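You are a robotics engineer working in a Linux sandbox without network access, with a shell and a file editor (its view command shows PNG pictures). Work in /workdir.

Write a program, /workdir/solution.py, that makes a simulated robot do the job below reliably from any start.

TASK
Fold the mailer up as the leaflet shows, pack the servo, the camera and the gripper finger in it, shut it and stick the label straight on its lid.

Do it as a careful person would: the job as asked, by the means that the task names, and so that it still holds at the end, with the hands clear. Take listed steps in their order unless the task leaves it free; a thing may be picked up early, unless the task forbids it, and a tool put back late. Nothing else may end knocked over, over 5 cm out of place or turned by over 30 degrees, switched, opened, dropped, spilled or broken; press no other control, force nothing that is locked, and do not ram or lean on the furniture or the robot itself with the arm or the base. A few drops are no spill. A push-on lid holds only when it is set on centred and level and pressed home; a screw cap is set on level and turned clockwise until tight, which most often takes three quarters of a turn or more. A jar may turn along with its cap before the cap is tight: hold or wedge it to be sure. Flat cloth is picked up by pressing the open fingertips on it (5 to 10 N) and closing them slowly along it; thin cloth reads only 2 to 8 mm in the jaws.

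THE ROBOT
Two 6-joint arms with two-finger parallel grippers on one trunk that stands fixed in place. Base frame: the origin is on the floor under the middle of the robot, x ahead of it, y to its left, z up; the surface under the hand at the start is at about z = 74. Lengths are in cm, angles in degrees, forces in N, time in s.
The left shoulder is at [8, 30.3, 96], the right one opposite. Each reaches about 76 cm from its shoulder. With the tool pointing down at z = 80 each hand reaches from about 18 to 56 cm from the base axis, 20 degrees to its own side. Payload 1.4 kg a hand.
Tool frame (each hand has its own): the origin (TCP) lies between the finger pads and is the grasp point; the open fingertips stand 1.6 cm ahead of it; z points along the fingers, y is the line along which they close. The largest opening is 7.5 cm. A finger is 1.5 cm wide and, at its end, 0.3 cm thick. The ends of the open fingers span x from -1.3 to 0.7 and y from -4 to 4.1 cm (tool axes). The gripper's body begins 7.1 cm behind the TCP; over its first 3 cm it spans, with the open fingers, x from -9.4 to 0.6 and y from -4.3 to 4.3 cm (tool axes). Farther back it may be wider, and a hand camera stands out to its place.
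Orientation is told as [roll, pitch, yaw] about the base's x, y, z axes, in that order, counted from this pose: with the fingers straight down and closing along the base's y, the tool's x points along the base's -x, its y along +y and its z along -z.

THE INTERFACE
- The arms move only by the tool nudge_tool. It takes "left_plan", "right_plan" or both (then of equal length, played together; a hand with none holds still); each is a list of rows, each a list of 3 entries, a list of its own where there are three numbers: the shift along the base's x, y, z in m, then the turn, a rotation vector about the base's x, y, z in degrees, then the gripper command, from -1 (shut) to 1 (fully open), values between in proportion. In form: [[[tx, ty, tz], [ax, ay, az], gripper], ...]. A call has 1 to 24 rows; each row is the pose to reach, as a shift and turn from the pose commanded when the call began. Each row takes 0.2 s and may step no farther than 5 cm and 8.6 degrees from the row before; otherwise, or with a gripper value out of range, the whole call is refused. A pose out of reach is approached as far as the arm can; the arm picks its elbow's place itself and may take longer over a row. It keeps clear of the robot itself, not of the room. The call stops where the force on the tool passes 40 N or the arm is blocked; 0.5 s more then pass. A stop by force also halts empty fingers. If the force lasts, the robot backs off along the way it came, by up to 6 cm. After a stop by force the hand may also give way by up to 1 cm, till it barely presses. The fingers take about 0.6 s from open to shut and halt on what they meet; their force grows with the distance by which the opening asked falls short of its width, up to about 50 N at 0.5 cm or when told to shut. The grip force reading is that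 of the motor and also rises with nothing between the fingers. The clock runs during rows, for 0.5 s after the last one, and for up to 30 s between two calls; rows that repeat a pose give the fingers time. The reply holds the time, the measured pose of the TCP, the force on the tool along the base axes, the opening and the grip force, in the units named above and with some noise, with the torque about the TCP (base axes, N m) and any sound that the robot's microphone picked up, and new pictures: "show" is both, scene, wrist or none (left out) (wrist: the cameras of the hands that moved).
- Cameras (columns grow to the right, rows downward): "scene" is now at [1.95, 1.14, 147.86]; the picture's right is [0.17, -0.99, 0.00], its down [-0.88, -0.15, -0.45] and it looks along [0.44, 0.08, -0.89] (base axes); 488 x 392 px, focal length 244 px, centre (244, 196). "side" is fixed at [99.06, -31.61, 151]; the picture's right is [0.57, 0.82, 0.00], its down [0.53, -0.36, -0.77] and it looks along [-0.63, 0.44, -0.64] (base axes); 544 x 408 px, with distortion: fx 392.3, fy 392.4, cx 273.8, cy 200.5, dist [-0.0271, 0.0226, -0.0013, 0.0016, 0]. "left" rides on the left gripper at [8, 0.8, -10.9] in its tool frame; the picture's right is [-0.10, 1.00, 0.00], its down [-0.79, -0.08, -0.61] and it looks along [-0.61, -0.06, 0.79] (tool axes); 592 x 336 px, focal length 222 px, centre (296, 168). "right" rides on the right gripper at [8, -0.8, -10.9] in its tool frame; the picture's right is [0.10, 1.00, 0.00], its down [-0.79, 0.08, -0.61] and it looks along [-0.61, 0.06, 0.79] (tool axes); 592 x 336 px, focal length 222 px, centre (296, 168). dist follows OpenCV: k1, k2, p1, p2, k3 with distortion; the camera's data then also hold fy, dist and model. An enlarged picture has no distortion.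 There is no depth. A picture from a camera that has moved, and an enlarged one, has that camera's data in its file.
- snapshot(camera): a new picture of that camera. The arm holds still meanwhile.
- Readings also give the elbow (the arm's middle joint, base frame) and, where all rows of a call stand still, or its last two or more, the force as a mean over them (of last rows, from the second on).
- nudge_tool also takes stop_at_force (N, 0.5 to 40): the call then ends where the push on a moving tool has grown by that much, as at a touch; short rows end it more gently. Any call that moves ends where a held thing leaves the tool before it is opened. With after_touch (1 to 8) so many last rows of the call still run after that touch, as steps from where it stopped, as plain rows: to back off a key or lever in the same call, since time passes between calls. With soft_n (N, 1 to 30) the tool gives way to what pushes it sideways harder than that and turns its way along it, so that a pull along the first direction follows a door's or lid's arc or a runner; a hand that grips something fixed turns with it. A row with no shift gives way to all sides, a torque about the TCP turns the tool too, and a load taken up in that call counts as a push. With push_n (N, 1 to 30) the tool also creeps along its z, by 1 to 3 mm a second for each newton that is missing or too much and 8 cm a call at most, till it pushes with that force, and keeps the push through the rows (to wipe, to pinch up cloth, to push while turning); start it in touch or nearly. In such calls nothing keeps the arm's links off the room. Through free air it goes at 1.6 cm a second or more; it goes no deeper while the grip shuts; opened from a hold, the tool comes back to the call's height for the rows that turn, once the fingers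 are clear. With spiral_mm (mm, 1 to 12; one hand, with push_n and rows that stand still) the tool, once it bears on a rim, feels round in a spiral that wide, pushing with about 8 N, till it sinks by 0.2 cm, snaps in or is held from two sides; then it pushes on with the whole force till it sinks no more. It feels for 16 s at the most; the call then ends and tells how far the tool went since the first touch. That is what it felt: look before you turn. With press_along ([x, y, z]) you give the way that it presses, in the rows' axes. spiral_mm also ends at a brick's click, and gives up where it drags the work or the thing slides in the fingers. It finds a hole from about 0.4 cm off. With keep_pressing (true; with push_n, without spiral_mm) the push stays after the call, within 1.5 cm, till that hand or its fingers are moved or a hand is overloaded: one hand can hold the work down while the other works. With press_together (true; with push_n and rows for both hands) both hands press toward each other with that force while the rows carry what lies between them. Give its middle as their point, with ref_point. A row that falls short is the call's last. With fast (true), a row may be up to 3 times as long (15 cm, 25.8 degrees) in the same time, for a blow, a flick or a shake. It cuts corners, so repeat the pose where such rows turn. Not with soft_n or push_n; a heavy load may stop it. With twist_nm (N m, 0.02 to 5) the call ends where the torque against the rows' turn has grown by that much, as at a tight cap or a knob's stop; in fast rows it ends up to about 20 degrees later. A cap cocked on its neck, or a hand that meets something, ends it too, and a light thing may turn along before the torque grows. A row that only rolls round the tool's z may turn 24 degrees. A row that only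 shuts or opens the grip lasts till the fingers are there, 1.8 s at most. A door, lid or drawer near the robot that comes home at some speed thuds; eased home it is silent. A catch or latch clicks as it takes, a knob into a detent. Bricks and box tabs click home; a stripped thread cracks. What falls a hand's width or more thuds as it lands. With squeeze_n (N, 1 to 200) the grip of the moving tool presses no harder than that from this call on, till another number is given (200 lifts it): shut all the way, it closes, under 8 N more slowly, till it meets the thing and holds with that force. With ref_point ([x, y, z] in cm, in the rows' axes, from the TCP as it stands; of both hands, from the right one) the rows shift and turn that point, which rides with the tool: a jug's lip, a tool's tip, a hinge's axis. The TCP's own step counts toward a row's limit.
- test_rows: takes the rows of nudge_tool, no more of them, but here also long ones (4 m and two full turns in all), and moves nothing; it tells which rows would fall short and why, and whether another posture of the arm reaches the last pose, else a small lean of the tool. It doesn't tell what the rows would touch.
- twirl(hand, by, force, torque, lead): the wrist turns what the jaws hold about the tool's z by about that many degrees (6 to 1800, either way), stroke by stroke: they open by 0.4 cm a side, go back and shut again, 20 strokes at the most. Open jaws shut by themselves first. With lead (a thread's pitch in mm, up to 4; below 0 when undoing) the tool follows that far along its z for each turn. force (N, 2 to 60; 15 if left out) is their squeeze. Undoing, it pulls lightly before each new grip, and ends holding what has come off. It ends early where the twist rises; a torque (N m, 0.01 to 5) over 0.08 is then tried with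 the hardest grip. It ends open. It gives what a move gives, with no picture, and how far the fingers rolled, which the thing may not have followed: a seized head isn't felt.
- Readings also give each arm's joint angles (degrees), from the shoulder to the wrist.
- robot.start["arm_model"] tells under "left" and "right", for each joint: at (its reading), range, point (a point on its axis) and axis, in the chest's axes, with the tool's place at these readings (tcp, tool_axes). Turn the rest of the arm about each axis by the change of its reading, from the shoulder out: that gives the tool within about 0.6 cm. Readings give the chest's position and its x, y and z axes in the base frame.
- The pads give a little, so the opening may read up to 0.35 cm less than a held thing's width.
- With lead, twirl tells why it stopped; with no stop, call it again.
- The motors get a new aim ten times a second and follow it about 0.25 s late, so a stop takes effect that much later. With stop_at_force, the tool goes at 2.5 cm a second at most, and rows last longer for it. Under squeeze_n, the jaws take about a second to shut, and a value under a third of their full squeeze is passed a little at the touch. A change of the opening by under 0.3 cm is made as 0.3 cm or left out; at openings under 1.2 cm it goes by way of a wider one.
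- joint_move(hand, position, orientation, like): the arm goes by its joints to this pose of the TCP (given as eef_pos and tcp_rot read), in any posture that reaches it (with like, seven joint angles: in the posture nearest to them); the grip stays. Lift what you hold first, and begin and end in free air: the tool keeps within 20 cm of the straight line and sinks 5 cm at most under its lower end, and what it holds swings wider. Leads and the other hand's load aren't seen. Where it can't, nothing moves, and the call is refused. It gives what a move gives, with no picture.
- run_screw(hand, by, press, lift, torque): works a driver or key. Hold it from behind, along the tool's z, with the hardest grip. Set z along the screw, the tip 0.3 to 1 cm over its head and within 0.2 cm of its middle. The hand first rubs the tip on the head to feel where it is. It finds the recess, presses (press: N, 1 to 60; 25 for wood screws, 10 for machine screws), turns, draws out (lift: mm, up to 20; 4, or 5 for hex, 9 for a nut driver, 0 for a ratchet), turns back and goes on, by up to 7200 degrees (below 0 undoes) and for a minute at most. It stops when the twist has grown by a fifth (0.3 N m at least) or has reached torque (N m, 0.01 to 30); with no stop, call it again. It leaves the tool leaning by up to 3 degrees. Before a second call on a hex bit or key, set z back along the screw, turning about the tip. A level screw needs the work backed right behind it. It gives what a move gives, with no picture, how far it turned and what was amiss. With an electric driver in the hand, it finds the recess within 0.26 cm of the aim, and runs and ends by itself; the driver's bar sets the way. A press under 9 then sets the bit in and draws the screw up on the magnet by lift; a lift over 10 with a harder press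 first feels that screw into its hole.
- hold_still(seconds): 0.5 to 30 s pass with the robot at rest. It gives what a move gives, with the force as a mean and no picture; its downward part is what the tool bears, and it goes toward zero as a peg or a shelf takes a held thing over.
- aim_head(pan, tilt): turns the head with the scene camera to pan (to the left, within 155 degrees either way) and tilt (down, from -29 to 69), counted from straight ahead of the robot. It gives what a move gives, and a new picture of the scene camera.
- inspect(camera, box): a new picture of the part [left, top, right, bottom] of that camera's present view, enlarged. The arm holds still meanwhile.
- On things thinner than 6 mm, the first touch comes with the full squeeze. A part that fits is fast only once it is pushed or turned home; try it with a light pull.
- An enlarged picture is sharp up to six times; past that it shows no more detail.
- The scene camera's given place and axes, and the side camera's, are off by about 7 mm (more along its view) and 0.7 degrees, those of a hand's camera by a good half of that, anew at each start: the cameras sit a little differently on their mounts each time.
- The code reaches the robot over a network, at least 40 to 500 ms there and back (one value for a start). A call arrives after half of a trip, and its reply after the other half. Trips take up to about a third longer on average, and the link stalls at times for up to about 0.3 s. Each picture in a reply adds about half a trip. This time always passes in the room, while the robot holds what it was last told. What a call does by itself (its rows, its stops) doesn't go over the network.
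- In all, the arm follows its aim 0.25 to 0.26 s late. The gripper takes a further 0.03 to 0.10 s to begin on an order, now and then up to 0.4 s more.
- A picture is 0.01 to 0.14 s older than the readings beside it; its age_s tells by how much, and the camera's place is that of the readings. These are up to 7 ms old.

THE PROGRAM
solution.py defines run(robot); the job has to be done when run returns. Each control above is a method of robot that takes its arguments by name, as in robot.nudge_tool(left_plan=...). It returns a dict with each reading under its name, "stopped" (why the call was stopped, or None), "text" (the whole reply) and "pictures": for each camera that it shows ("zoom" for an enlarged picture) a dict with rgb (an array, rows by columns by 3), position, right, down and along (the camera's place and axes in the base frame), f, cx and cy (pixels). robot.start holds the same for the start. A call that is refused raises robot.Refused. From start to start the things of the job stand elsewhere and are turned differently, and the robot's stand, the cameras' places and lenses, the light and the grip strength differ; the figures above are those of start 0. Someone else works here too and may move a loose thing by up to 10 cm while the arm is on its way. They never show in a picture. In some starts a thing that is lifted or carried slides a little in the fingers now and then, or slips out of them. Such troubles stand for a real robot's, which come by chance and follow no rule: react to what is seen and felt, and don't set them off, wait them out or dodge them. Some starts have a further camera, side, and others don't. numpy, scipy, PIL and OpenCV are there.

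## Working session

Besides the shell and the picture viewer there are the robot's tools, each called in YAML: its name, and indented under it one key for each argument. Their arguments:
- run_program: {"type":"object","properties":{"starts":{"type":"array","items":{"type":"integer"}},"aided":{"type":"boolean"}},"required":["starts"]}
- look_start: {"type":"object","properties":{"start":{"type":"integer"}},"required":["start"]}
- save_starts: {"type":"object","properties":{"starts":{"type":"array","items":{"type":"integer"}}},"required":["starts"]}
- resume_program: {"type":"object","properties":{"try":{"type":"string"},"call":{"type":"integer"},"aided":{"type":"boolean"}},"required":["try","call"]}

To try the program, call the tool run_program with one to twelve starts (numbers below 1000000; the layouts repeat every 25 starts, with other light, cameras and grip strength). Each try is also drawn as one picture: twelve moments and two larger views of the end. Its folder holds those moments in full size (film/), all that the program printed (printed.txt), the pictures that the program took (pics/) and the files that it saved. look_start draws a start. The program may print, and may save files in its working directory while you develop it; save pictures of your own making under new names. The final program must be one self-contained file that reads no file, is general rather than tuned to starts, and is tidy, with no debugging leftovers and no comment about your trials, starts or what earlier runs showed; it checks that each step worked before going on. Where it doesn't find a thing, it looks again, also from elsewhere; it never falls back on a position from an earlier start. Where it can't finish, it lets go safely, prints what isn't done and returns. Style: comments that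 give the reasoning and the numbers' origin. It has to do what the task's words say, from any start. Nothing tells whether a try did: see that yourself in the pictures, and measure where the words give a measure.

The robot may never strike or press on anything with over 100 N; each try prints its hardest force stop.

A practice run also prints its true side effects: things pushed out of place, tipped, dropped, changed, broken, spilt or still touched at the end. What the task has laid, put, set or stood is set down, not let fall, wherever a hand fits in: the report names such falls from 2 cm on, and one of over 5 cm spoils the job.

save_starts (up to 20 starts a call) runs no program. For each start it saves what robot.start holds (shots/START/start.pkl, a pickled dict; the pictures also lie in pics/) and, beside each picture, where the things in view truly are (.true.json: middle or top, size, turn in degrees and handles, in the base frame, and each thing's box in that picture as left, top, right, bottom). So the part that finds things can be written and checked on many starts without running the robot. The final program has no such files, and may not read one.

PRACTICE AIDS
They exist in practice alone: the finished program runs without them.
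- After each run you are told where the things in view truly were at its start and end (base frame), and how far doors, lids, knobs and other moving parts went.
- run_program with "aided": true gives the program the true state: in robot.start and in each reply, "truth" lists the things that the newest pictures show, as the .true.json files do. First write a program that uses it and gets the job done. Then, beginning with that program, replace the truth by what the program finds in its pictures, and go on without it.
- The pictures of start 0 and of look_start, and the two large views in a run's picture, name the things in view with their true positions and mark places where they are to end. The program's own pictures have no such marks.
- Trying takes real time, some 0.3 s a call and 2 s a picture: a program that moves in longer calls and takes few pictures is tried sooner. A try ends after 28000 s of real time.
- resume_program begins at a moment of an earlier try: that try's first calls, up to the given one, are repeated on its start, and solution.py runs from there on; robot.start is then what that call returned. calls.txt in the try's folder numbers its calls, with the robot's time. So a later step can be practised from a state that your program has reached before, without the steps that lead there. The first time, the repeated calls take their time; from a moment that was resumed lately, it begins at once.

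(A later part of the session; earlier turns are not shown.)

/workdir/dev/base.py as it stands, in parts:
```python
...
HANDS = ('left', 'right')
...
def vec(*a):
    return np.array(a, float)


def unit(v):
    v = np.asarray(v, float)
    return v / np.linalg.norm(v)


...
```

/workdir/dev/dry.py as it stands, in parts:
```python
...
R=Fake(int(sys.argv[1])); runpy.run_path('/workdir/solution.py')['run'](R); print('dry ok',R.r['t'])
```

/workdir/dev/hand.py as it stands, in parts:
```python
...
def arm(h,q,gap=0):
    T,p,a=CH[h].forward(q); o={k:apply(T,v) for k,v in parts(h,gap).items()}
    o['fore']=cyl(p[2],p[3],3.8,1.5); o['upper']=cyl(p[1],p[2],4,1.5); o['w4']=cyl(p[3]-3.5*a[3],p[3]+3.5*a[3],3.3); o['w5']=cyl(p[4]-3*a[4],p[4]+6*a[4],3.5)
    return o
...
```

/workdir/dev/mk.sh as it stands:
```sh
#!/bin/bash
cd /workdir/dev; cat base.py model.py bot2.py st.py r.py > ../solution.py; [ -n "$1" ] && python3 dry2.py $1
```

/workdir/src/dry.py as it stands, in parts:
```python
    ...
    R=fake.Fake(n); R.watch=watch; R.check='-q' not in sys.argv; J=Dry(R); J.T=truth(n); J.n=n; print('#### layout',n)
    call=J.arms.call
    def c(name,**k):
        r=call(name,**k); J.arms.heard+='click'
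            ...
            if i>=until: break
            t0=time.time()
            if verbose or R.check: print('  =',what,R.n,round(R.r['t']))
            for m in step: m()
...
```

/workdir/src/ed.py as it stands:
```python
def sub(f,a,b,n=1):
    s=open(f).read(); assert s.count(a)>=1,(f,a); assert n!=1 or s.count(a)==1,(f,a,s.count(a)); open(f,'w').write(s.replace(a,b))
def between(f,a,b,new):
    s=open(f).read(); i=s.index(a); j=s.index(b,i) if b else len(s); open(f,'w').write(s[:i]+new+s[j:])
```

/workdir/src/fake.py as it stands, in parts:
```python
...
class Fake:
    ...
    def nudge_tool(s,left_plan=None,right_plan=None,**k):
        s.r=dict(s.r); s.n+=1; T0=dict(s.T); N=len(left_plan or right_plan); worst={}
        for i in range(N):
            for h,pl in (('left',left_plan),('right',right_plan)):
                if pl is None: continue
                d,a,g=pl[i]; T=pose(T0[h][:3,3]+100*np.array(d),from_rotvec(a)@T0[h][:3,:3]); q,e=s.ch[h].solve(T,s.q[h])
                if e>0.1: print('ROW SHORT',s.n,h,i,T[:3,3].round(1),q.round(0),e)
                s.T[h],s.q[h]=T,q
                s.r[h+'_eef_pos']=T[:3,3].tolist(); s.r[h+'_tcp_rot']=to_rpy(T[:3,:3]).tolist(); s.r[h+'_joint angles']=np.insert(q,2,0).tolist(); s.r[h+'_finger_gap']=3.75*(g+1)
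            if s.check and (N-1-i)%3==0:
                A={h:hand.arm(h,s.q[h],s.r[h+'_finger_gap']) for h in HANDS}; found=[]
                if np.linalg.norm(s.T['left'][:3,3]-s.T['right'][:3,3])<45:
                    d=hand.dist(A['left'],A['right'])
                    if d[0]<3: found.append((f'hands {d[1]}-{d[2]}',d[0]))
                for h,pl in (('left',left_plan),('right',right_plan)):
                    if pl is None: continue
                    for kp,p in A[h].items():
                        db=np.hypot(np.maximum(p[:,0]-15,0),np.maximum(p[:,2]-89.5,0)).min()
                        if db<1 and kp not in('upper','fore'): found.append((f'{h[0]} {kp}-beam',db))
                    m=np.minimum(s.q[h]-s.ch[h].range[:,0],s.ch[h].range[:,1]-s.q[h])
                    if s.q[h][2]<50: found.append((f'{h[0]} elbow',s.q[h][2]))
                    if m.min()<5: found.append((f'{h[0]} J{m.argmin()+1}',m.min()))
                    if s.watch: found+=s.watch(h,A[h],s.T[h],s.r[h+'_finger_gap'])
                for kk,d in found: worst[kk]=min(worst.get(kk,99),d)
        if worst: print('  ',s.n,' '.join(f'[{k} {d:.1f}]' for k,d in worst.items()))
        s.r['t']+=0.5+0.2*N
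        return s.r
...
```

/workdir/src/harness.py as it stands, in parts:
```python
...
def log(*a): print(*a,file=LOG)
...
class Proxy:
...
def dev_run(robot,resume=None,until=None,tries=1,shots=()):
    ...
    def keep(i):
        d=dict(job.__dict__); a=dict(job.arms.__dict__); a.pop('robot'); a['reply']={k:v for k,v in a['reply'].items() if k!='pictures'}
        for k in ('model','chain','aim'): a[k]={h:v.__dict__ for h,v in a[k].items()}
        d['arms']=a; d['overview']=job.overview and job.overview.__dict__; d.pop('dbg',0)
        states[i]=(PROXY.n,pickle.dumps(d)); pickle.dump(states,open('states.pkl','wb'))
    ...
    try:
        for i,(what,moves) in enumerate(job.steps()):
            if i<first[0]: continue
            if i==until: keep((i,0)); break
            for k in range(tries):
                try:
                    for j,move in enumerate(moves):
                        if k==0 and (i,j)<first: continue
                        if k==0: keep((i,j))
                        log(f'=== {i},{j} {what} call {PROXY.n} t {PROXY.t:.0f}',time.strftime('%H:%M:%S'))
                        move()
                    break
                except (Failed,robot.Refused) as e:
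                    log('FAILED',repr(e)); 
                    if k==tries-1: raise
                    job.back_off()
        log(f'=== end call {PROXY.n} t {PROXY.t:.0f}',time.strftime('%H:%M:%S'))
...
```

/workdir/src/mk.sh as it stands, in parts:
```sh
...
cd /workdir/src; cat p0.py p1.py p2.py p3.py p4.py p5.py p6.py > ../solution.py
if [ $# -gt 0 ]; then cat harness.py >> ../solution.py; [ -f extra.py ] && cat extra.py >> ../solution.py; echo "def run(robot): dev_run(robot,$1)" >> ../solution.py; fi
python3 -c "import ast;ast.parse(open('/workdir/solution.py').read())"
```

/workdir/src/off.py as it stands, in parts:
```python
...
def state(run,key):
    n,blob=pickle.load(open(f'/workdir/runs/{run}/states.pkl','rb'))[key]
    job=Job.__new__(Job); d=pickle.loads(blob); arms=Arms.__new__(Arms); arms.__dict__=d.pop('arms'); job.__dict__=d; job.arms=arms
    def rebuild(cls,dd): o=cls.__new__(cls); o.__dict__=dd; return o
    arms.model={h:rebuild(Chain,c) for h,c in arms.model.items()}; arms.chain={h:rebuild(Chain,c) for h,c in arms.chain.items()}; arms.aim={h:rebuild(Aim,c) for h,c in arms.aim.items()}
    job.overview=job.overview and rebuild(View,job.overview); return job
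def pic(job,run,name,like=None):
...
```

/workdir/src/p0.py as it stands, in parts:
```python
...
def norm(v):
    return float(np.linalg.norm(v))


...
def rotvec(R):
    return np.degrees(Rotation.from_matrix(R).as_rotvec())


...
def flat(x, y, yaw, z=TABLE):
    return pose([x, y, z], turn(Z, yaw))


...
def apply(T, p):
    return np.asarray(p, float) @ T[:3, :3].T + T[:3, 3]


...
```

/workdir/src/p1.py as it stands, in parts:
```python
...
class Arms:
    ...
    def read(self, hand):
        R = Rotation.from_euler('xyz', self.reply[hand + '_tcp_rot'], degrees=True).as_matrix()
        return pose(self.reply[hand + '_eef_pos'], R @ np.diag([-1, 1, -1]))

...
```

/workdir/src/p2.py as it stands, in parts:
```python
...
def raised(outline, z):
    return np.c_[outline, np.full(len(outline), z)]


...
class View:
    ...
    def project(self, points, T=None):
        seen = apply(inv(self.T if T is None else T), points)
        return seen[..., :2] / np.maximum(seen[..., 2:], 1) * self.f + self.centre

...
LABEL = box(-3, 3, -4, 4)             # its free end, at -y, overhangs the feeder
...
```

```bash
cd /workdir; python3 - <<'E'
import glob,re
for d in sorted(glob.glob('runs/0[78]*')):
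    try: L=open(d+'/log.txt').read().split('\n')
    except: continue
    idx=[i for i,l in enumerate(L) if l.startswith('===') and 'label' in l]
    if not idx: continue
    k=[i for i in range(idx[0],len(L)) if 'LABEL' in L[i]]
    if len(k)<2: continue
    print(d[5:],L[k[0]].split('LABEL')[1][:28],'|',L[k[1]].split('LABEL')[1])
    print('      ',' ; '.join((re.findall(r'e\[[^]]*\]',l)+[''])[0]+' '+(re.findall(r'LAB\([^)]*\)',l)+[''])[0] for l in L[k[1]+3:k[1]+7]))
    for i in k[2:]: print('         ',L[i][:110])
E
```

```text
079_start9  1.00 [  32.5  -38.3 -105. ] |  0.98 [  32.3  -38.2 -104.6] 81.27 ([33.0, -38.2, 81.5], -105.0)
       e[-0.1,0,-0.2]  ; e[0.1,0.3,0.2] LAB(33.4,-38.3,8.6,-105) ; e[0.2,0.5,0.4]  ; e[-0.2,-0.1,-0.1] LAB(34.3,-38.5,11.6,-105,t60)
          315 LABEL 0.78 [ 42.8  -1.9 -81.7] 80.90 ([43.3, -1.9, 81.0], -81.0)
080_start0  1.00 [ 41.6 -27.8 -99.3] 81 |  0.98 [ 41.2 -27.9 -99. ] 81.39 ([41.7, -27.7, 81.5], -99.0)
       e[-0.1,0,0.1]  ; e[-0.1,-0.1,0.1] LAB(41.9,-27.8,8.3,-99) ; e[0,0.2,0.2] LAB(41.7,-27.7,8.7,-99,t3) ; e[-0.2,-0.1,-0.1] LAB(42.8,-27.6,11.8,-98,t60)
          345 LABEL 0.87 [ 44.2  -1.8 -84.8] 80.90 ([44.1, -1.7, 81.0], -84.0)
081_start101  1.00 [  34.3  -35.1 -110.7] |  0.98 [  33.9  -35.  -110.5] 81.21 ([35.0, -35.0, 81.5], -111.0)
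       e[-0.1,-0.2,-0.1]  ; e[-0.1,0.2,0.4] LAB(35.3,-35.1,8.5,-111) ; e[0,0.5,0.6]  ; e[0,0.1,0.1] LAB(36.4,-35.8,11.6,-111,t60)
          369 LABEL 0.78 [ 43.5  -0.1 -81.5] 80.90 ([44.1, -0.1, 81.0], -81.0)
081_start103  0.22 [ 70.4 -65.4  50. ] 81 |  1.00 [ 54.5 -33.2 -63.8] 81.50 ([54.6, -33.5, 81.5], -64.0)
       e[0,0,0]  ; e[0.1,0,-0.1]  ; e[0,0,0]  ; e[0.1,-0.5,-0.4] LAB(54.8,-33.5,8.1,-64)
          347 LABEL 1.00 [ 54.  -33.2 -63.3] 81.69 ([54.6, -33.5, 81.5], -64.0)
          373 LABEL 0.78 [ 43.   -0.3 -80.3] 80.90 ([43.4, -0.5, 80.9], -80.0)
081_start106  1.00 [ 46.1 -45.4 -68. ] 81 |  0.97 [ 45.8 -45.4 -67.3] 82.00 ([46.0, -45.5, 81.5], -68.0)
       e[0,-0.3,-0.2]  ; e[0.1,0.2,0.3] LAB(46.5,-45.4,8.7,-68) ; e[-0.2,0.5,0.6] LAB(46.6,-46.1,8.8,-80,t8) ; e[-0.1,0.2,0] LAB(47.5,-45.2,11.6,-79,t59)
          396 LABEL 0.93 [ 44.2  -2.4 -74.2] 80.90 ([44.1, -2.5, 80.9], -74.0)
081_start112  0.87 [ 53.3 -39.9 -71.8] 81 |  0.99 [ 53.2 -39.9 -71.3] 81.90 ([54.2, -39.6, 81.5], -71.0)
       e[0,0,-0.1]  ; e[0,-0.4,-0.4] LAB(54.3,-39.5,8.1,-71) ; e[0,0.6,0.9] LAB(55.0,-39.4,8.7,-73,t2) ; e[-0.2,0,-0.2] LAB(55.8,-38.9,11.0,-72,t59)
          418 LABEL 0.82 [ 44.   -2.8 -82. ] 80.90 ([44.7, -2.5, 81.0], -81.0)
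081_start120  0.82 [ 50.7 -36.9 -79.7] 81 |  1.00 [ 50.  -36.8 -79.4] 81.55 ([51.3, -36.5, 81.5], -79.0)
       e[-0.1,0.1,0]  ; e[-0.1,-0.3,-0.1] LAB(51.4,-36.5,8.2,-79) ; e[0,0.6,0.6] LAB(51.8,-36.4,8.6,-79) ; e[0.1,0,0.1] LAB(52.7,-36.6,11.5,-80,t60)
          349 LABEL 0.78 [ 42.3  -1.7 -79.3] 80.90 ([42.8, -1.4, 80.9], -79.0)
082_start129  1.00 [  52.7  -42.1 -105.4] |  0.98 [  52.6  -42.2 -104.8] 81.92 ([53.2, -42.4, 81.5], -105.0)
       e[0,0.1,0]  ; e[-0.2,-0.2,-0.3] LAB(53.3,-42.4,8.1,-105) ; e[0.1,0.3,0.2] LAB(53.2,-42.4,8.7,-106) ; e[-0.1,-0.1,-0.1] LAB(54.3,-42.7,11.6,-106,t61)
          389 LABEL 0.79 [ 43.3  -2.7 -83.6] 84.34 ([43.5, -2.9, 84.3], -83.0)
          389 LABEL 0.79 [ 43.1  -2.6 -83.7] 84.68 ([43.5, -2.9, 84.3], -83.0)
          389 LABEL 0.70 [ 42.4  -2.7 -83.9] 85.02 ([43.5, -2.9, 84.3], -83.0)
          391 LABEL 0.79 [ 42.9  -3.6 -83.1] 84.68 ([43.6, -3.8, 84.0], -82.0)
          391 LABEL 0.79 [ 42.7  -3.6 -83.3] 85.02 ([43.6, -3.8, 84.0], -82.0)
          391 LABEL 0.73 [ 42.6  -3.6 -83.7] 85.02 ([43.6, -3.8, 84.0], -82.0)
          405 LABEL 0.78 [ 43.2  -3.6 -82.7] 80.90 ([43.7, -3.9, 80.9], -82.0)
082_start132  1.00 [  43.3  -38.1 -122.8] |  0.96 [  43.   -38.  -122.3] 81.66 ([43.8, -38.1, 81.5], -123.0)
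       e[0,0,0]  ; e[-0.2,-0.2,-0.1] LAB(43.9,-38.2,8.2,-123) ; e[0.2,0.6,0.5] LAB(44.3,-38.4,8.7,-123,t1) ; e[0,-0.1,-0.1] LAB(44.8,-39.0,11.5,-122,t60)
          368 LABEL 0.79 [ 43.2  -2.3 -85.9] 84.34 ([43.6, -2.4, 84.0], -85.0)
          368 LABEL 0.79 [ 43.   -2.3 -85.9] 84.68 ([43.6, -2.4, 84.0], -85.0)
          368 LABEL 0.68 [ 42.3  -2.3 -86.1] 85.02 ([43.6, -2.4, 84.0], -85.0)
          382 LABEL 0.78 [ 43.2  -2.3 -85.3] 80.90 ([43.6, -2.4, 80.9], -85.0)
082_start146  0.98 [ 39.5 -47.9 -77.8] 81 |  0.95 [ 39.4 -47.9 -77.1] 82.01 ([40.0, -48.2, 81.5], -77.0)
       e[-0.1,0,-0.1] LAB(40.1,-48.1,7.9,-77,t17) ; e[0.1,0.2,0.4] LAB(40.5,-48.0,8.9,-77,t53) ; e[0.2,0.1,0.6] LAB(43.9,-48.8,7.6,-89,t1) ; e[-0.2,0.1,0] 
          429 LABEL 0.00 [ 43.8  -2.6 -85.6] 84.34 ([43.9, -48.8, 81.6], -89.0)
          429 LABEL 0.02 [ 43.2  -2.7 -84.1] 84.34 ([43.9, -48.8, 81.6], -89.0)
          429 LABEL 0.01 [ 44.   -3.1 -86. ] 84.34 ([43.9, -48.8, 81.6], -89.0)
          438 LABEL 0.43 [ 42.4 -47.6   0.5] 81.50 ([43.9, -48.8, 81.6], -89.0)
          442 LABEL 0.43 [ 42.5 -47.5   0.6] 81.50 ([43.9, -48.8, 81.6], -89.0)
          446 LABEL 0.11 [ 43.2 -47.7  14. ] 81.50 ([43.9, -48.8, 81.6], -89.0)
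          453 LABEL 0.14 [ 44.  -48.2  23.3] 81.50 ([43.9, -48.8, 81.6], -89.0)
          457 LABEL 0.43 [ 42.5 -47.5   0.5] 81.50 ([43.9, -48.8, 81.6], -89.0)
          461 LABEL 0.14 [ 43.2 -47.7  13.3] 81.50 ([43.9, -48.8, 81.6], -89.0)
```

```bash
cd /workdir; ls runs/082_start146/pics | tail -22 | head -8; grep -E "^(CAL|TOUCH)" runs/082_start146/log.txt | cut -c1-250; python3 - <<'E'
import sys; sys.path.insert(0,'/workdir/src')
from off import *
import glob
job=state('082_start146',(17,0))
f=[x for x in sorted(glob.glob('/workdir/runs/082_start146/pics/*_right.png'))][-1]; name=f.split('/')[-1][:-4]; print(name)
v=pic(job,'082_start146',name,(0,40,80,0,80,0)); im=cv2.resize(v.rgb,None,fx=2,fy=2)
for F,c in ((flat(39.4,-47.9,-77.1,82.01),(255,0,0)),(flat(39.5,-47.9,-77.8,81.5),(0,255,0))):
    cv2.polylines(im,[np.round(v.project(apply(F,raised(LABEL,0)))*2).astype(np.int32)],True,c)
cv2.imwrite('/tmp/t.png',im[:,:,::-1]); print(job.mount['right'][:3,3],rotvec(job.mount['right'][:3,:3]))
E
```

```text
492_zoom.json
492_zoom.png
494_scene.json
494_scene.png
498_scene.json
498_scene.png
499_zoom.json
499_zoom.png
TOUCH []
CAL [ 53.2  -4.3 141.2] ([53.3, -4.4, 74.1], 141.0) [262, 201, 167, 229, 183, 136, 163, 242, 193, 48, 111] {'left': array([ 0.2, -1.7,  2.3, -1.7,  2.7, -4.8]), 'right': array([-0.4, -1.2,  2.6, -1. , -0.6,  1.4])}
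TOUCH [-0.   0.  -0.  -0.   0.  -0.1]
CAL [ 39.2  -1.1 -96.3] ([39.5, -1.3, 74.1], -96.0) [259, 202, 184, 199, 217, 120, 119, 205, 206, 135, 110] {'left': array([ 0.4, -0.8,  2.3, -2.2,  2.5, -4.9]), 'right': array([-0.2, -1.4,  2.1, -0.5, -0.8,  1.9])}
462_right
[-0.3  0.  -1.1] [0.1 0.2 0.2]
```

View /tmp/t.png

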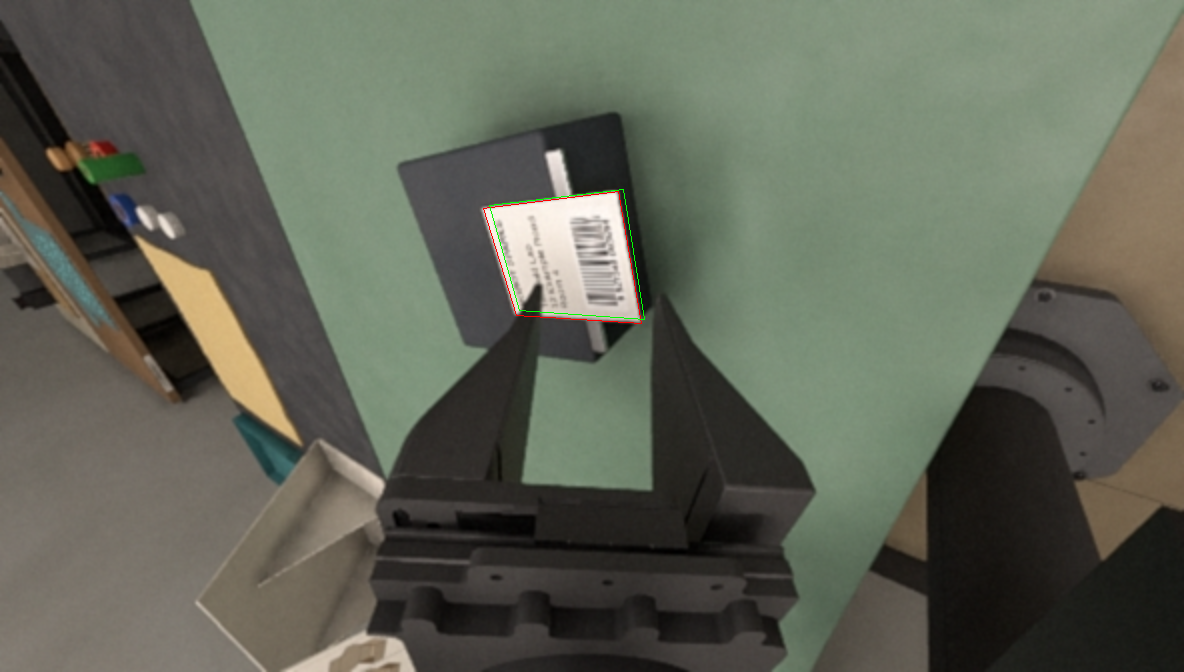

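```bash
cd /workdir/src; python3 - <<'E'
from ed import *
sub('harness.py',"if k==0: keep((i,j))","if (i,j) not in states or k==0: keep((i,j))")
sub('fake.py',"            if s.check and (N-1-i)%3==0:","            if hasattr(s,'__dict__') and 'rec' in s.__dict__: s.rec.append((s.what,s.n,dict(s.T),dict(s.q),{h:s.r[h+'_finger_gap'] for h in HANDS}))\n            if s.check and (N-1-i)%3==0:")
sub('dry.py',"    call=J.arms.call\n","    if '-r' in sys.argv: R.rec=[]\n    call=J.arms.call\n")
sub('dry.py',"            t0=time.time()\n","            R.what=what\n")
open('dry.py','a').write("    if '-r' in sys.argv: pickle.dump(R.rec,open('/tmp/rec.pkl','wb'))\n")
E
python3 dry.py "[7]" -q -r | tail -3; cat > /tmp/sel.py <<'E'
import sys,pickle; sys.path.insert(0,'/workdir/dev')
from base import *
import hand
from scipy.spatial import cKDTree
rec=pickle.load(open('/tmp/rec.pkl','rb')); print(len(rec)); best={}
for what,n,T,q,g in rec[::3]:
    A={h:hand.arm(h,q[h],g[h]) for h in HANDS}
    if np.linalg.norm(T['left'][:3,3]-T['right'][:3,3])<30:
        L=np.vstack(list(A['left'].values())); R=np.vstack(list(A['right'].values())); d,i=cKDTree(R).query(L[::2],distance_upper_bound=8); k=d.argmin()
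        if d[k]<best.get((what,'hh'),(7,))[0]: best[what,'hh']=(d[k],n,T,q,g,unit(L[::2][k]-R[i[k]]))
    for h in HANDS:
        p=np.vstack([v for k,v in A[h].items() if k not in('upper','fore')]); d=np.hypot(np.maximum(p[:,0]-15,0),np.maximum(p[:,2]-89.5,0)).min()
        if d<best.get((what,h),(7,))[0]: best[what,h]=(d,n,T,q,g,vec(-1,0,0))
for k,v in best.items(): print(k,round(v[0],1),v[1],v[5].round(1))
pickle.dump(best,open('/tmp/best.pkl','wb'))
E
python3 /tmp/sel.py; grep "=== 8,3" ../runs/082_start132/log.txt
```

```text
   take camera (0, 22, -1.2)
   take gripper finger (180, 39, 2.2)
   ok 272 467 work [ 38.5  -1.  -90. ]
1656
('laying the blank straight', 'left') 3.8 25 [-1.  0.  0.]
('laying the blank straight', 'right') 3.8 25 [-1.  0.  0.]
('raising the front wall', 'hh') 2.2 50 [ 0.   1.  -0.2]
('raising the front wall', 'right') 3.6 53 [-1.  0.  0.]
('folding the right front ear', 'hh') 6.4 65 [-0.  1. -0.]
('folding the right front ear', 'right') 6.6 65 [-1.  0.  0.]
('folding the left front ear', 'hh') 6.5 77 [0.1 1.  0.1]
('folding the left front ear', 'left') 6.8 77 [-1.  0.  0.]
('folding the right side', 'left') 3.2 105 [-1.  0.  0.]
('folding the right side', 'right') 1.3 124 [-1.  0.  0.]
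('folding the right side', 'hh') 5.5 130 [-0.2  1.   0.1]
('folding the left side', 'left') 1.5 151 [-1.  0.  0.]
('folding the left side', 'right') 5.3 132 [-1.  0.  0.]
('folding the left side', 'hh') 4.5 149 [-0.3  0.9  0.2]
('bending the wings', 'hh') 2.7 207 [0.5 0.8 0.3]
('bending the wings', 'left') 6.9 207 [-1.  0.  0.]
('bending the wings', 'right') 6.7 207 [-1.  0.  0.]
('bending the flap', 'hh') 6.3 208 [0.1 1.  0.2]
('bending the flap', 'left') 2.2 209 [-1.  0.  0.]
('bending the flap', 'right') 2.4 208 [-1.  0.  0.]
('shutting the lid', 'hh') 1.6 232 [0.3 0.9 0.3]
('sticking the label on', 'right') 1.8 266 [-1.  0.  0.]
('sticking the label on', 'hh') 3.1 270 [ 1.   0.2 -0.1]
=== 8,3 folding the right side call 169 t 326 16:58:43
```

```bash
cd /workdir/src; ls; wc -l p*.py; cat mk.sh; cat p0*.py p1*.py
```

```text
collect.py
ctx.sh
dry.py
dry_all.sh
ed.py
extra.py
fake.py
harness.py
last.sh
mk.sh
off.py
p0.py
p1.py
p2.py
p3.py
p4.py
p5.py
p6.py
q.py
t1.py
t2.py
t3.py
t4.py
t5.py
t6.py
t7.py
   132 p0.py
   251 p1.py
   458 p2.py
   237 p3.py
   248 p4.py
   372 p5.py
   307 p6.py
  2005 total
#!/bin/bash
# usage: mk.sh "dev_run arguments"  (no argument: the plain program)
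cd /workdir/src; cat p0.py p1.py p2.py p3.py p4.py p5.py p6.py > ../solution.py
if [ $# -gt 0 ]; then cat harness.py >> ../solution.py; [ -f extra.py ] && cat extra.py >> ../solution.py; echo "def run(robot): dev_run(robot,$1)" >> ../solution.py; fi
python3 -c "import ast;ast.parse(open('/workdir/solution.py').read())"
"""Folds a mailer, packs three spares in it, shuts it and labels its lid.

Lengths are in cm, angles in degrees and forces in N. Most poses are given in the mailer's
frame: u to its right, v to its back (toward the lid), z up from the table.
"""
import copy
import itertools
from contextlib import suppress
from functools import partial

import cv2
import numpy as np
from scipy.ndimage import map_coordinates
from scipy.optimize import least_squares
from scipy.spatial.distance import cdist
from scipy.spatial.transform import Rotation

HANDS = ('left', 'right')
SIDE = {'left': -1, 'right': 1}
OTHER = {'left': 'right', 'right': 'left'}
U, V, Z = np.eye(3)
TABLE = 74.0


class Failed(Exception):
    """A step did not work."""


class Stopped(Failed):
    """The robot ended a move early: it was blocked or overloaded."""


class Dropped(Failed):
    """What a hand carried has left its fingers."""


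# ---------------------------------------------------------------- geometry

def vec(*values):
    return np.array(values, float)


def norm(v):
    return float(np.linalg.norm(v))


def unit(v):
    return np.asarray(v, float) / norm(v)


def sin(angle):
    return np.sin(np.radians(angle))


def cos(angle):
    return np.cos(np.radians(angle))


def heading(v):
    return float(np.degrees(np.arctan2(v[1], v[0])))


def wrap(angle, period=360):
    return (angle + period / 2) % period - period / 2


def from_rotvec(v):
    return cv2.Rodrigues(np.radians(np.asarray(v, float)))[0]


def rotvec(R):
    return np.degrees(Rotation.from_matrix(R).as_rotvec())


def turn(axis, angle):
    return from_rotvec(unit(axis) * angle)


def pose(p, R=np.eye(3)):
    T = np.eye(4)
    T[:3, :3], T[:3, 3] = R, p
    return T


def flat(x, y, yaw, z=TABLE):
    return pose([x, y, z], turn(Z, yaw))


def place(T):
    """x, y and yaw of a frame that lies flat."""
    return vec(T[0, 3], T[1, 3], heading(T[:, 0]))


def inv(T):
    return pose(-T[:3, :3].T @ T[:3, 3], T[:3, :3].T)


def apply(T, p):
    return np.asarray(p, float) @ T[:3, :3].T + T[:3, 3]


def about(point, axis, angle):
    R = turn(axis, angle)
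    return pose(point - R @ point, R)


def apart(A, B):
    """The distance and the angle between two poses."""
    return norm(A[:3, 3] - B[:3, 3]), norm(rotvec(A[:3, :3] @ B[:3, :3].T))


def between(A, B, share):
    return pose(A[:3, 3] + share * (B[:3, 3] - A[:3, 3]),
                from_rotvec(share * rotvec(B[:3, :3] @ A[:3, :3].T)) @ A[:3, :3])


def tool(z, x):
    """The tool's axes, given the way that the fingers point and the camera's side."""
    z = unit(z)
    x = unit(x - z * (x @ z))
    return np.c_[x, np.cross(z, x), z]


def lean(hand, out=0, near=0, roll=0):
    """Fingers down, the wrist leaning outward by `out` and toward the robot by `near`.

    At roll 0 the hand's camera is on the robot's side and the jaws close along u;
    at roll 90 the camera is on the outer side and they close along v.
    """
    s = SIDE[hand]
    return turn(U, near) @ turn(V, s * out) @ turn(Z, s * roll) @ tool(-Z, -V)


# ---------------------------------------------------------------- arms

TIP = vec(0, 0, 1.6)    # between the fingertips, in the tool's frame
TCP = vec(0, 0, 0)
# The joints are springs with friction: their stiffness (N m/rad) and how far they trail
# a command (degrees), from how the readings follow the commands.
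STIFFNESS = vec(80, 80, 80, 10, 10, 10)
TRAIL = vec(0.21, 0.65, 0.42, 0.3, 0.38, 0.36)
JOINTS = [0, 1, 3, 4, 5, 6]    # the third reading belongs to no joint
# Each joint keeps this far from its ends, and the elbow from being stretched straight.
RESERVE = np.array([(4, -4), (4, -4), (20, -4), (4, -4), (4, -4), (4, -4)])
MOST_LAG = 7.6    # the robot takes an arm for blocked when a large joint lags by 10 degrees


class Chain:
    """One arm's kinematics, from robot.start['arm_model']."""

    def __init__(self, model, chest):
        self.at = np.array(model['at'])[JOINTS]
        self.range = np.array(model['range'])[JOINTS]
        self.point = np.array(model['point'])[JOINTS] + chest
        self.axis = np.array([unit(model['axis'][i]) for i in JOINTS])
        u, _, vt = np.linalg.svd(np.array(model['tool_axes']).T)
        self.tool = pose(np.array(model['tcp']) + chest, u @ vt)

    def bent(self, offset, base):
        """The same arm with `offset` added to its joints' readings and its foot moved by `base`."""
        chain = copy.copy(self)
        chain.at, chain.tool = self.at - offset, base @ self.tool
        chain.point, chain.axis = apply(base, self.point), self.axis @ base[:3, :3].T
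        return chain

    def links(self, q):
        """The tool's pose, and a point on each joint's axis with its direction."""
        T = np.eye(4)
        points, axes = np.empty((6, 3)), np.empty((6, 3))
        for i in range(6):
            points[i], axes[i] = apply(T, self.point[i]), T[:3, :3] @ self.axis[i]
            R = from_rotvec(self.axis[i] * (q[i] - self.at[i]))
            T = T @ pose(self.point[i] - R @ self.point[i], R)
        return T @ self.tool, points, axes

    def forward(self, q):
        return self.links(q)[0]

    def solve(self, T, q, rounds=40, tip=TCP, lever=15):
        """Damped least squares from q on, with a turn counted as the shift that it gives at `lever`.

        Also tells whether T is reached, to 1 mm.
        """
        low, high = (self.range + RESERVE).T
        q = np.clip(q, low, high)
        for _ in range(rounds):
            now, points, axes = self.links(q)
            swing = cv2.Rodrigues(T[:3, :3] @ now[:3, :3].T)[0].ravel()
            error = np.r_[apply(T, tip) - apply(now, tip), lever * swing]
            J = np.c_[np.cross(axes, apply(now, tip) - points), lever * axes].T
            for _ in range(3):
                step = np.degrees(np.linalg.solve(J.T @ J + 0.5 * np.eye(6), J.T @ error))
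                stuck = (q <= low) & (step < 0) | (q >= high) & (step > 0)
                if not stuck.any():
                    break
                J[:, stuck] = 0
            q = np.clip(q + step * 25 / max(25, np.abs(step).max()), low, high)
            if np.abs(step).max() < 0.02:
                break
        return q, norm(error) < 0.1

    def nearest(self, T, q, tip):
        """Joint angles for T; at the end of its reach the tool leans about `tip` as little as it must."""
        q, reached = self.solve(T, q, tip=tip)
        if not reached:
            q = self.solve(T, q, tip=tip, lever=1.5)[0]
            off, angle = apart(self.forward(q) @ pose(tip), T @ pose(tip))
            if off > 0.3 or angle > 22:
                raise Failed('a pose is out of reach')
        return q


class Aim:
    """Where a tool is truly to be, its opening, and the push that it is to give at `tip`."""

    def __init__(self, T, gap, push=(0, 0, 0), tip=TIP):
        self.T, self.gap, self.push, self.tip = T, gap, np.array(push, float), tip

    def but(self, shift=(0, 0, 0), back=0, gap=None, push=None):
        """The same aim, shifted in the base frame or drawn back along the fingers."""
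        return Aim(pose(shift - back * self.T[:3, 2]) @ self.T, self.gap if gap is None else gap,
                   self.push if push is None else push, self.tip)


def aim(frame, point, R, gap, push=(0, 0, 0), tip=TIP):
    """The aim that puts the tool's point `tip` at `point`, all given in `frame`."""
    return Aim(frame @ pose(np.array(point, float) - R @ tip, R), gap, frame[:3, :3] @ push, tip)


class Arms:
    """Turns true poses and pushes into rows for nudge_tool."""

    def __init__(self, robot):
        self.robot, self.reply = robot, robot.start
        chest = np.array(robot.start['chest position'])
        self.model = {h: Chain(robot.start['arm_model'][h], chest) for h in HANDS}
        self.chain = dict(self.model)                   # the arms as they truly are
        self.trail = {h: np.zeros(6) for h in HANDS}    # -1 to 1: the way each joint last went
        self.bias = {h: np.zeros(3) for h in HANDS}
        self.sent = {h: self.read(h) for h in HANDS}    # the poses last commanded
        self.aim = {h: Aim(self.true(h), self.gap(h)) for h in HANDS}
        self.heard = ''

    def call(self, name, **arguments):
        reply = getattr(self.robot, name)(**arguments)
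        if 'left_eef_pos' in reply:
            self.reply = reply
        self.heard += ''.join(t for t in reply['text'].split('\n') if t.startswith('heard'))
        return reply

    def gap(self, hand):
        return self.reply[hand + '_finger_gap']

    def force(self, hand):
        return np.array(self.reply[hand + '_ft_force'])

    def angles(self, hand):
        return np.array(self.reply[hand + '_joint angles'])[JOINTS]

    def read(self, hand):
        R = Rotation.from_euler('xyz', self.reply[hand + '_tcp_rot'], degrees=True).as_matrix()
        return pose(self.reply[hand + '_eef_pos'], R @ np.diag([-1, 1, -1]))

    def correction(self, hand):
        """Takes a pose that rides on the hand from where it is read to where it truly is."""
        q = self.angles(hand)
        return self.chain[hand].forward(q) @ inv(self.model[hand].forward(q))

    def true(self, hand):
        return self.correction(hand) @ self.read(hand)

    def miss(self, hand):
        """By how much the working point of the tool is off its aim."""
        wanted = self.aim[hand]
        return apply(self.true(hand), wanted.tip) - apply(wanted.T, wanted.tip)

    def restart(self, *hands):
        """A stop leaves the command up to 1.5 cm from where the hand is read; joint_move sets it there."""
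        for hand in hands:
            self.sent[hand] = self.read(hand)
            with suppress(self.robot.Refused):
                self.call('joint_move', hand=hand, position=list(self.reply[hand + '_eef_pos']),
                          orientation=list(self.reply[hand + '_tcp_rot']), like=list(self.reply[hand + '_joint angles']))
            self.aim[hand] = Aim(self.true(hand), self.aim[hand].gap)

    def command(self, hand, wanted, q0, trail):
        """The pose to ask for: ahead of the aim by what the push and the friction take."""
        chain = self.chain[hand]
        q = chain.nearest(pose(self.bias[hand]) @ wanted.T, q0, wanted.tip)
        now, points, axes = chain.links(q)
        torque = np.cross(axes, apply(now, wanted.tip) - points) @ wanted.push / 100
        lag = np.degrees(torque / STIFFNESS)
        lag *= MOST_LAG / max(MOST_LAG, *np.abs(lag[:3]))
        trail = np.clip(trail + (q - q0) / 0.25, -1, 1)
        return self.model[hand].forward(np.clip(q + lag + TRAIL * trail, *(chain.range + RESERVE / 2).T)), q, trail

    def plan(self, paths, step, swing, ramp):
        """Rows (command, aim, trail) by hand; the hands pass their waypoints together."""
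        last, trail = dict(self.aim), dict(self.trail)
        q = {h: self.chain[h].solve(last[h].T, self.angles(h), tip=last[h].tip, lever=1.5)[0] for h in paths}
        rows = {h: [] for h in paths}
        for i in range(max(map(len, paths.values()))):
            goals = {h: path[min(i, len(path) - 1)] for h, path in paths.items()}
            count = 1
            for h, goal in goals.items():
                way = max(np.divide(apart(goal.T, last[h].T), (step, swing)))
                load = norm(goal.push - last[h].push) / ramp
                count = max(count, int(np.ceil(max(load, way + load * (0.3 if way > 1 else 1)) - 1e-6)))
            for h, goal in goals.items():
                for share in np.arange(1, count + 1) / count:
                    mid = Aim(between(last[h].T, goal.T, share), goal.gap,
                              last[h].push + share * (goal.push - last[h].push), goal.tip)
                    asked, q[h], trail[h] = self.command(h, mid, q[h], trail[h])
                    rows[h].append((asked, mid, trail[h]))
                last[h] = goal
        return rows

    def shorten(self, rows):
        """Halves the rows that pass nudge_tool's limits of 5 cm and 8.6 degrees."""
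        i = 0
        while i < len(next(iter(rows.values()))):
            before = {h: r[i - 1][0] if i else self.sent[h] for h, r in rows.items()}
            if any(max(np.divide(apart(r[i][0], before[h]), (4.8, 8.4))) > 1 for h, r in rows.items()):
                for h, r in rows.items():
                    r.insert(i, (between(before[h], r[i][0], 0.5),) + r[i][1:])
            else:
                i += 1

    def row(self, hand, asked, gap):
        sent = self.sent[hand]
        return [((asked[:3, 3] - sent[:3, 3]) / 100).tolist(),
                rotvec(asked[:3, :3] @ sent[:3, :3].T).tolist(), float(np.clip(gap / 3.75 - 1, -1, 1))]

    def go(self, step=3.0, swing=7.0, ramp=2.0, hold=0, trim=0, carrying=False, options=None, **paths):
        """Moves the hands through their aims.

        step, swing and ramp bound the shift, the turn and the change of push from row to row;
        `hold` more rows stand still at the end; `trim` is the share of the present miss
        that is made up for on top of the last call's share.
        """
        paths = {h: p if isinstance(p, list) else [p] for h, p in paths.items()}
        for h in paths:
            self.bias[h] = np.clip(self.bias[h] - trim * self.miss(h), -1.5, 1.5) if trim else np.zeros(3)
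        rows = self.plan(paths, step, swing, ramp)
        rows = {h: r + [r[-1]] * hold for h, r in rows.items()}
        for _ in range(40):
            self.shorten(rows)
            plans = {h + '_plan': [self.row(h, asked, mid.gap) for asked, mid, _ in r[:24]]
                     for h, r in rows.items()}
            reply = self.call('nudge_tool', **plans, **(options or {}))
            stop = reply['stopped'] or ('out of reach' if 'out of reach' in reply['text'] else '')
            if 'held thing left' in stop and not carrying:
                # Card that slides from between the fingers ends a call too: go on from that row.
                rows = {h: r[int(stop.split('row ')[1].split()[0]) - 1:] for h, r in rows.items()}
                count = len(next(iter(rows.values())))
                for h in HANDS:
                    rows.setdefault(h, [(self.sent[h], self.aim[h], self.trail[h])] * count)
                self.restart(*HANDS)
                continue
            if stop:
                self.restart(*(rows if 'out of reach' in stop else HANDS))
                raise (Dropped if 'held thing left' in stop else Stopped)(f'a move ended early: {stop}')
            for h, r in rows.items():
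                self.sent[h], self.aim[h], self.trail[h] = r[:24][-1]
            for h in rows:
                # So far from its command a hand bears 12 N or more, unless the robot has backed it off.
                if apart(self.sent[h], self.read(h))[0] > 7 and norm(self.force(h)) < 6:
                    self.restart(h)
                    raise Stopped(f'the {h} hand was overloaded')
            rows = {h: r[24:] for h, r in rows.items()}
            if not any(rows.values()):
                return reply
        raise Failed('a move was stopped again and again')

    def by_joints(self, hand, goal, like=None):
        """Waypoints that turn all joints evenly, which passes the wrist's straight pose well."""
        chain = self.chain[hand]
        q0 = chain.solve(self.aim[hand].T, self.angles(hand))[0]
        q1 = chain.nearest(goal.T, q0 if like is None else like, goal.tip)
        count = int(np.abs(q1 - q0).max() / 6) + 1
        return [Aim(chain.forward(q0 + (q1 - q0) * i / count), goal.gap, tip=goal.tip)
                for i in range(1, count)] + [goal]
```

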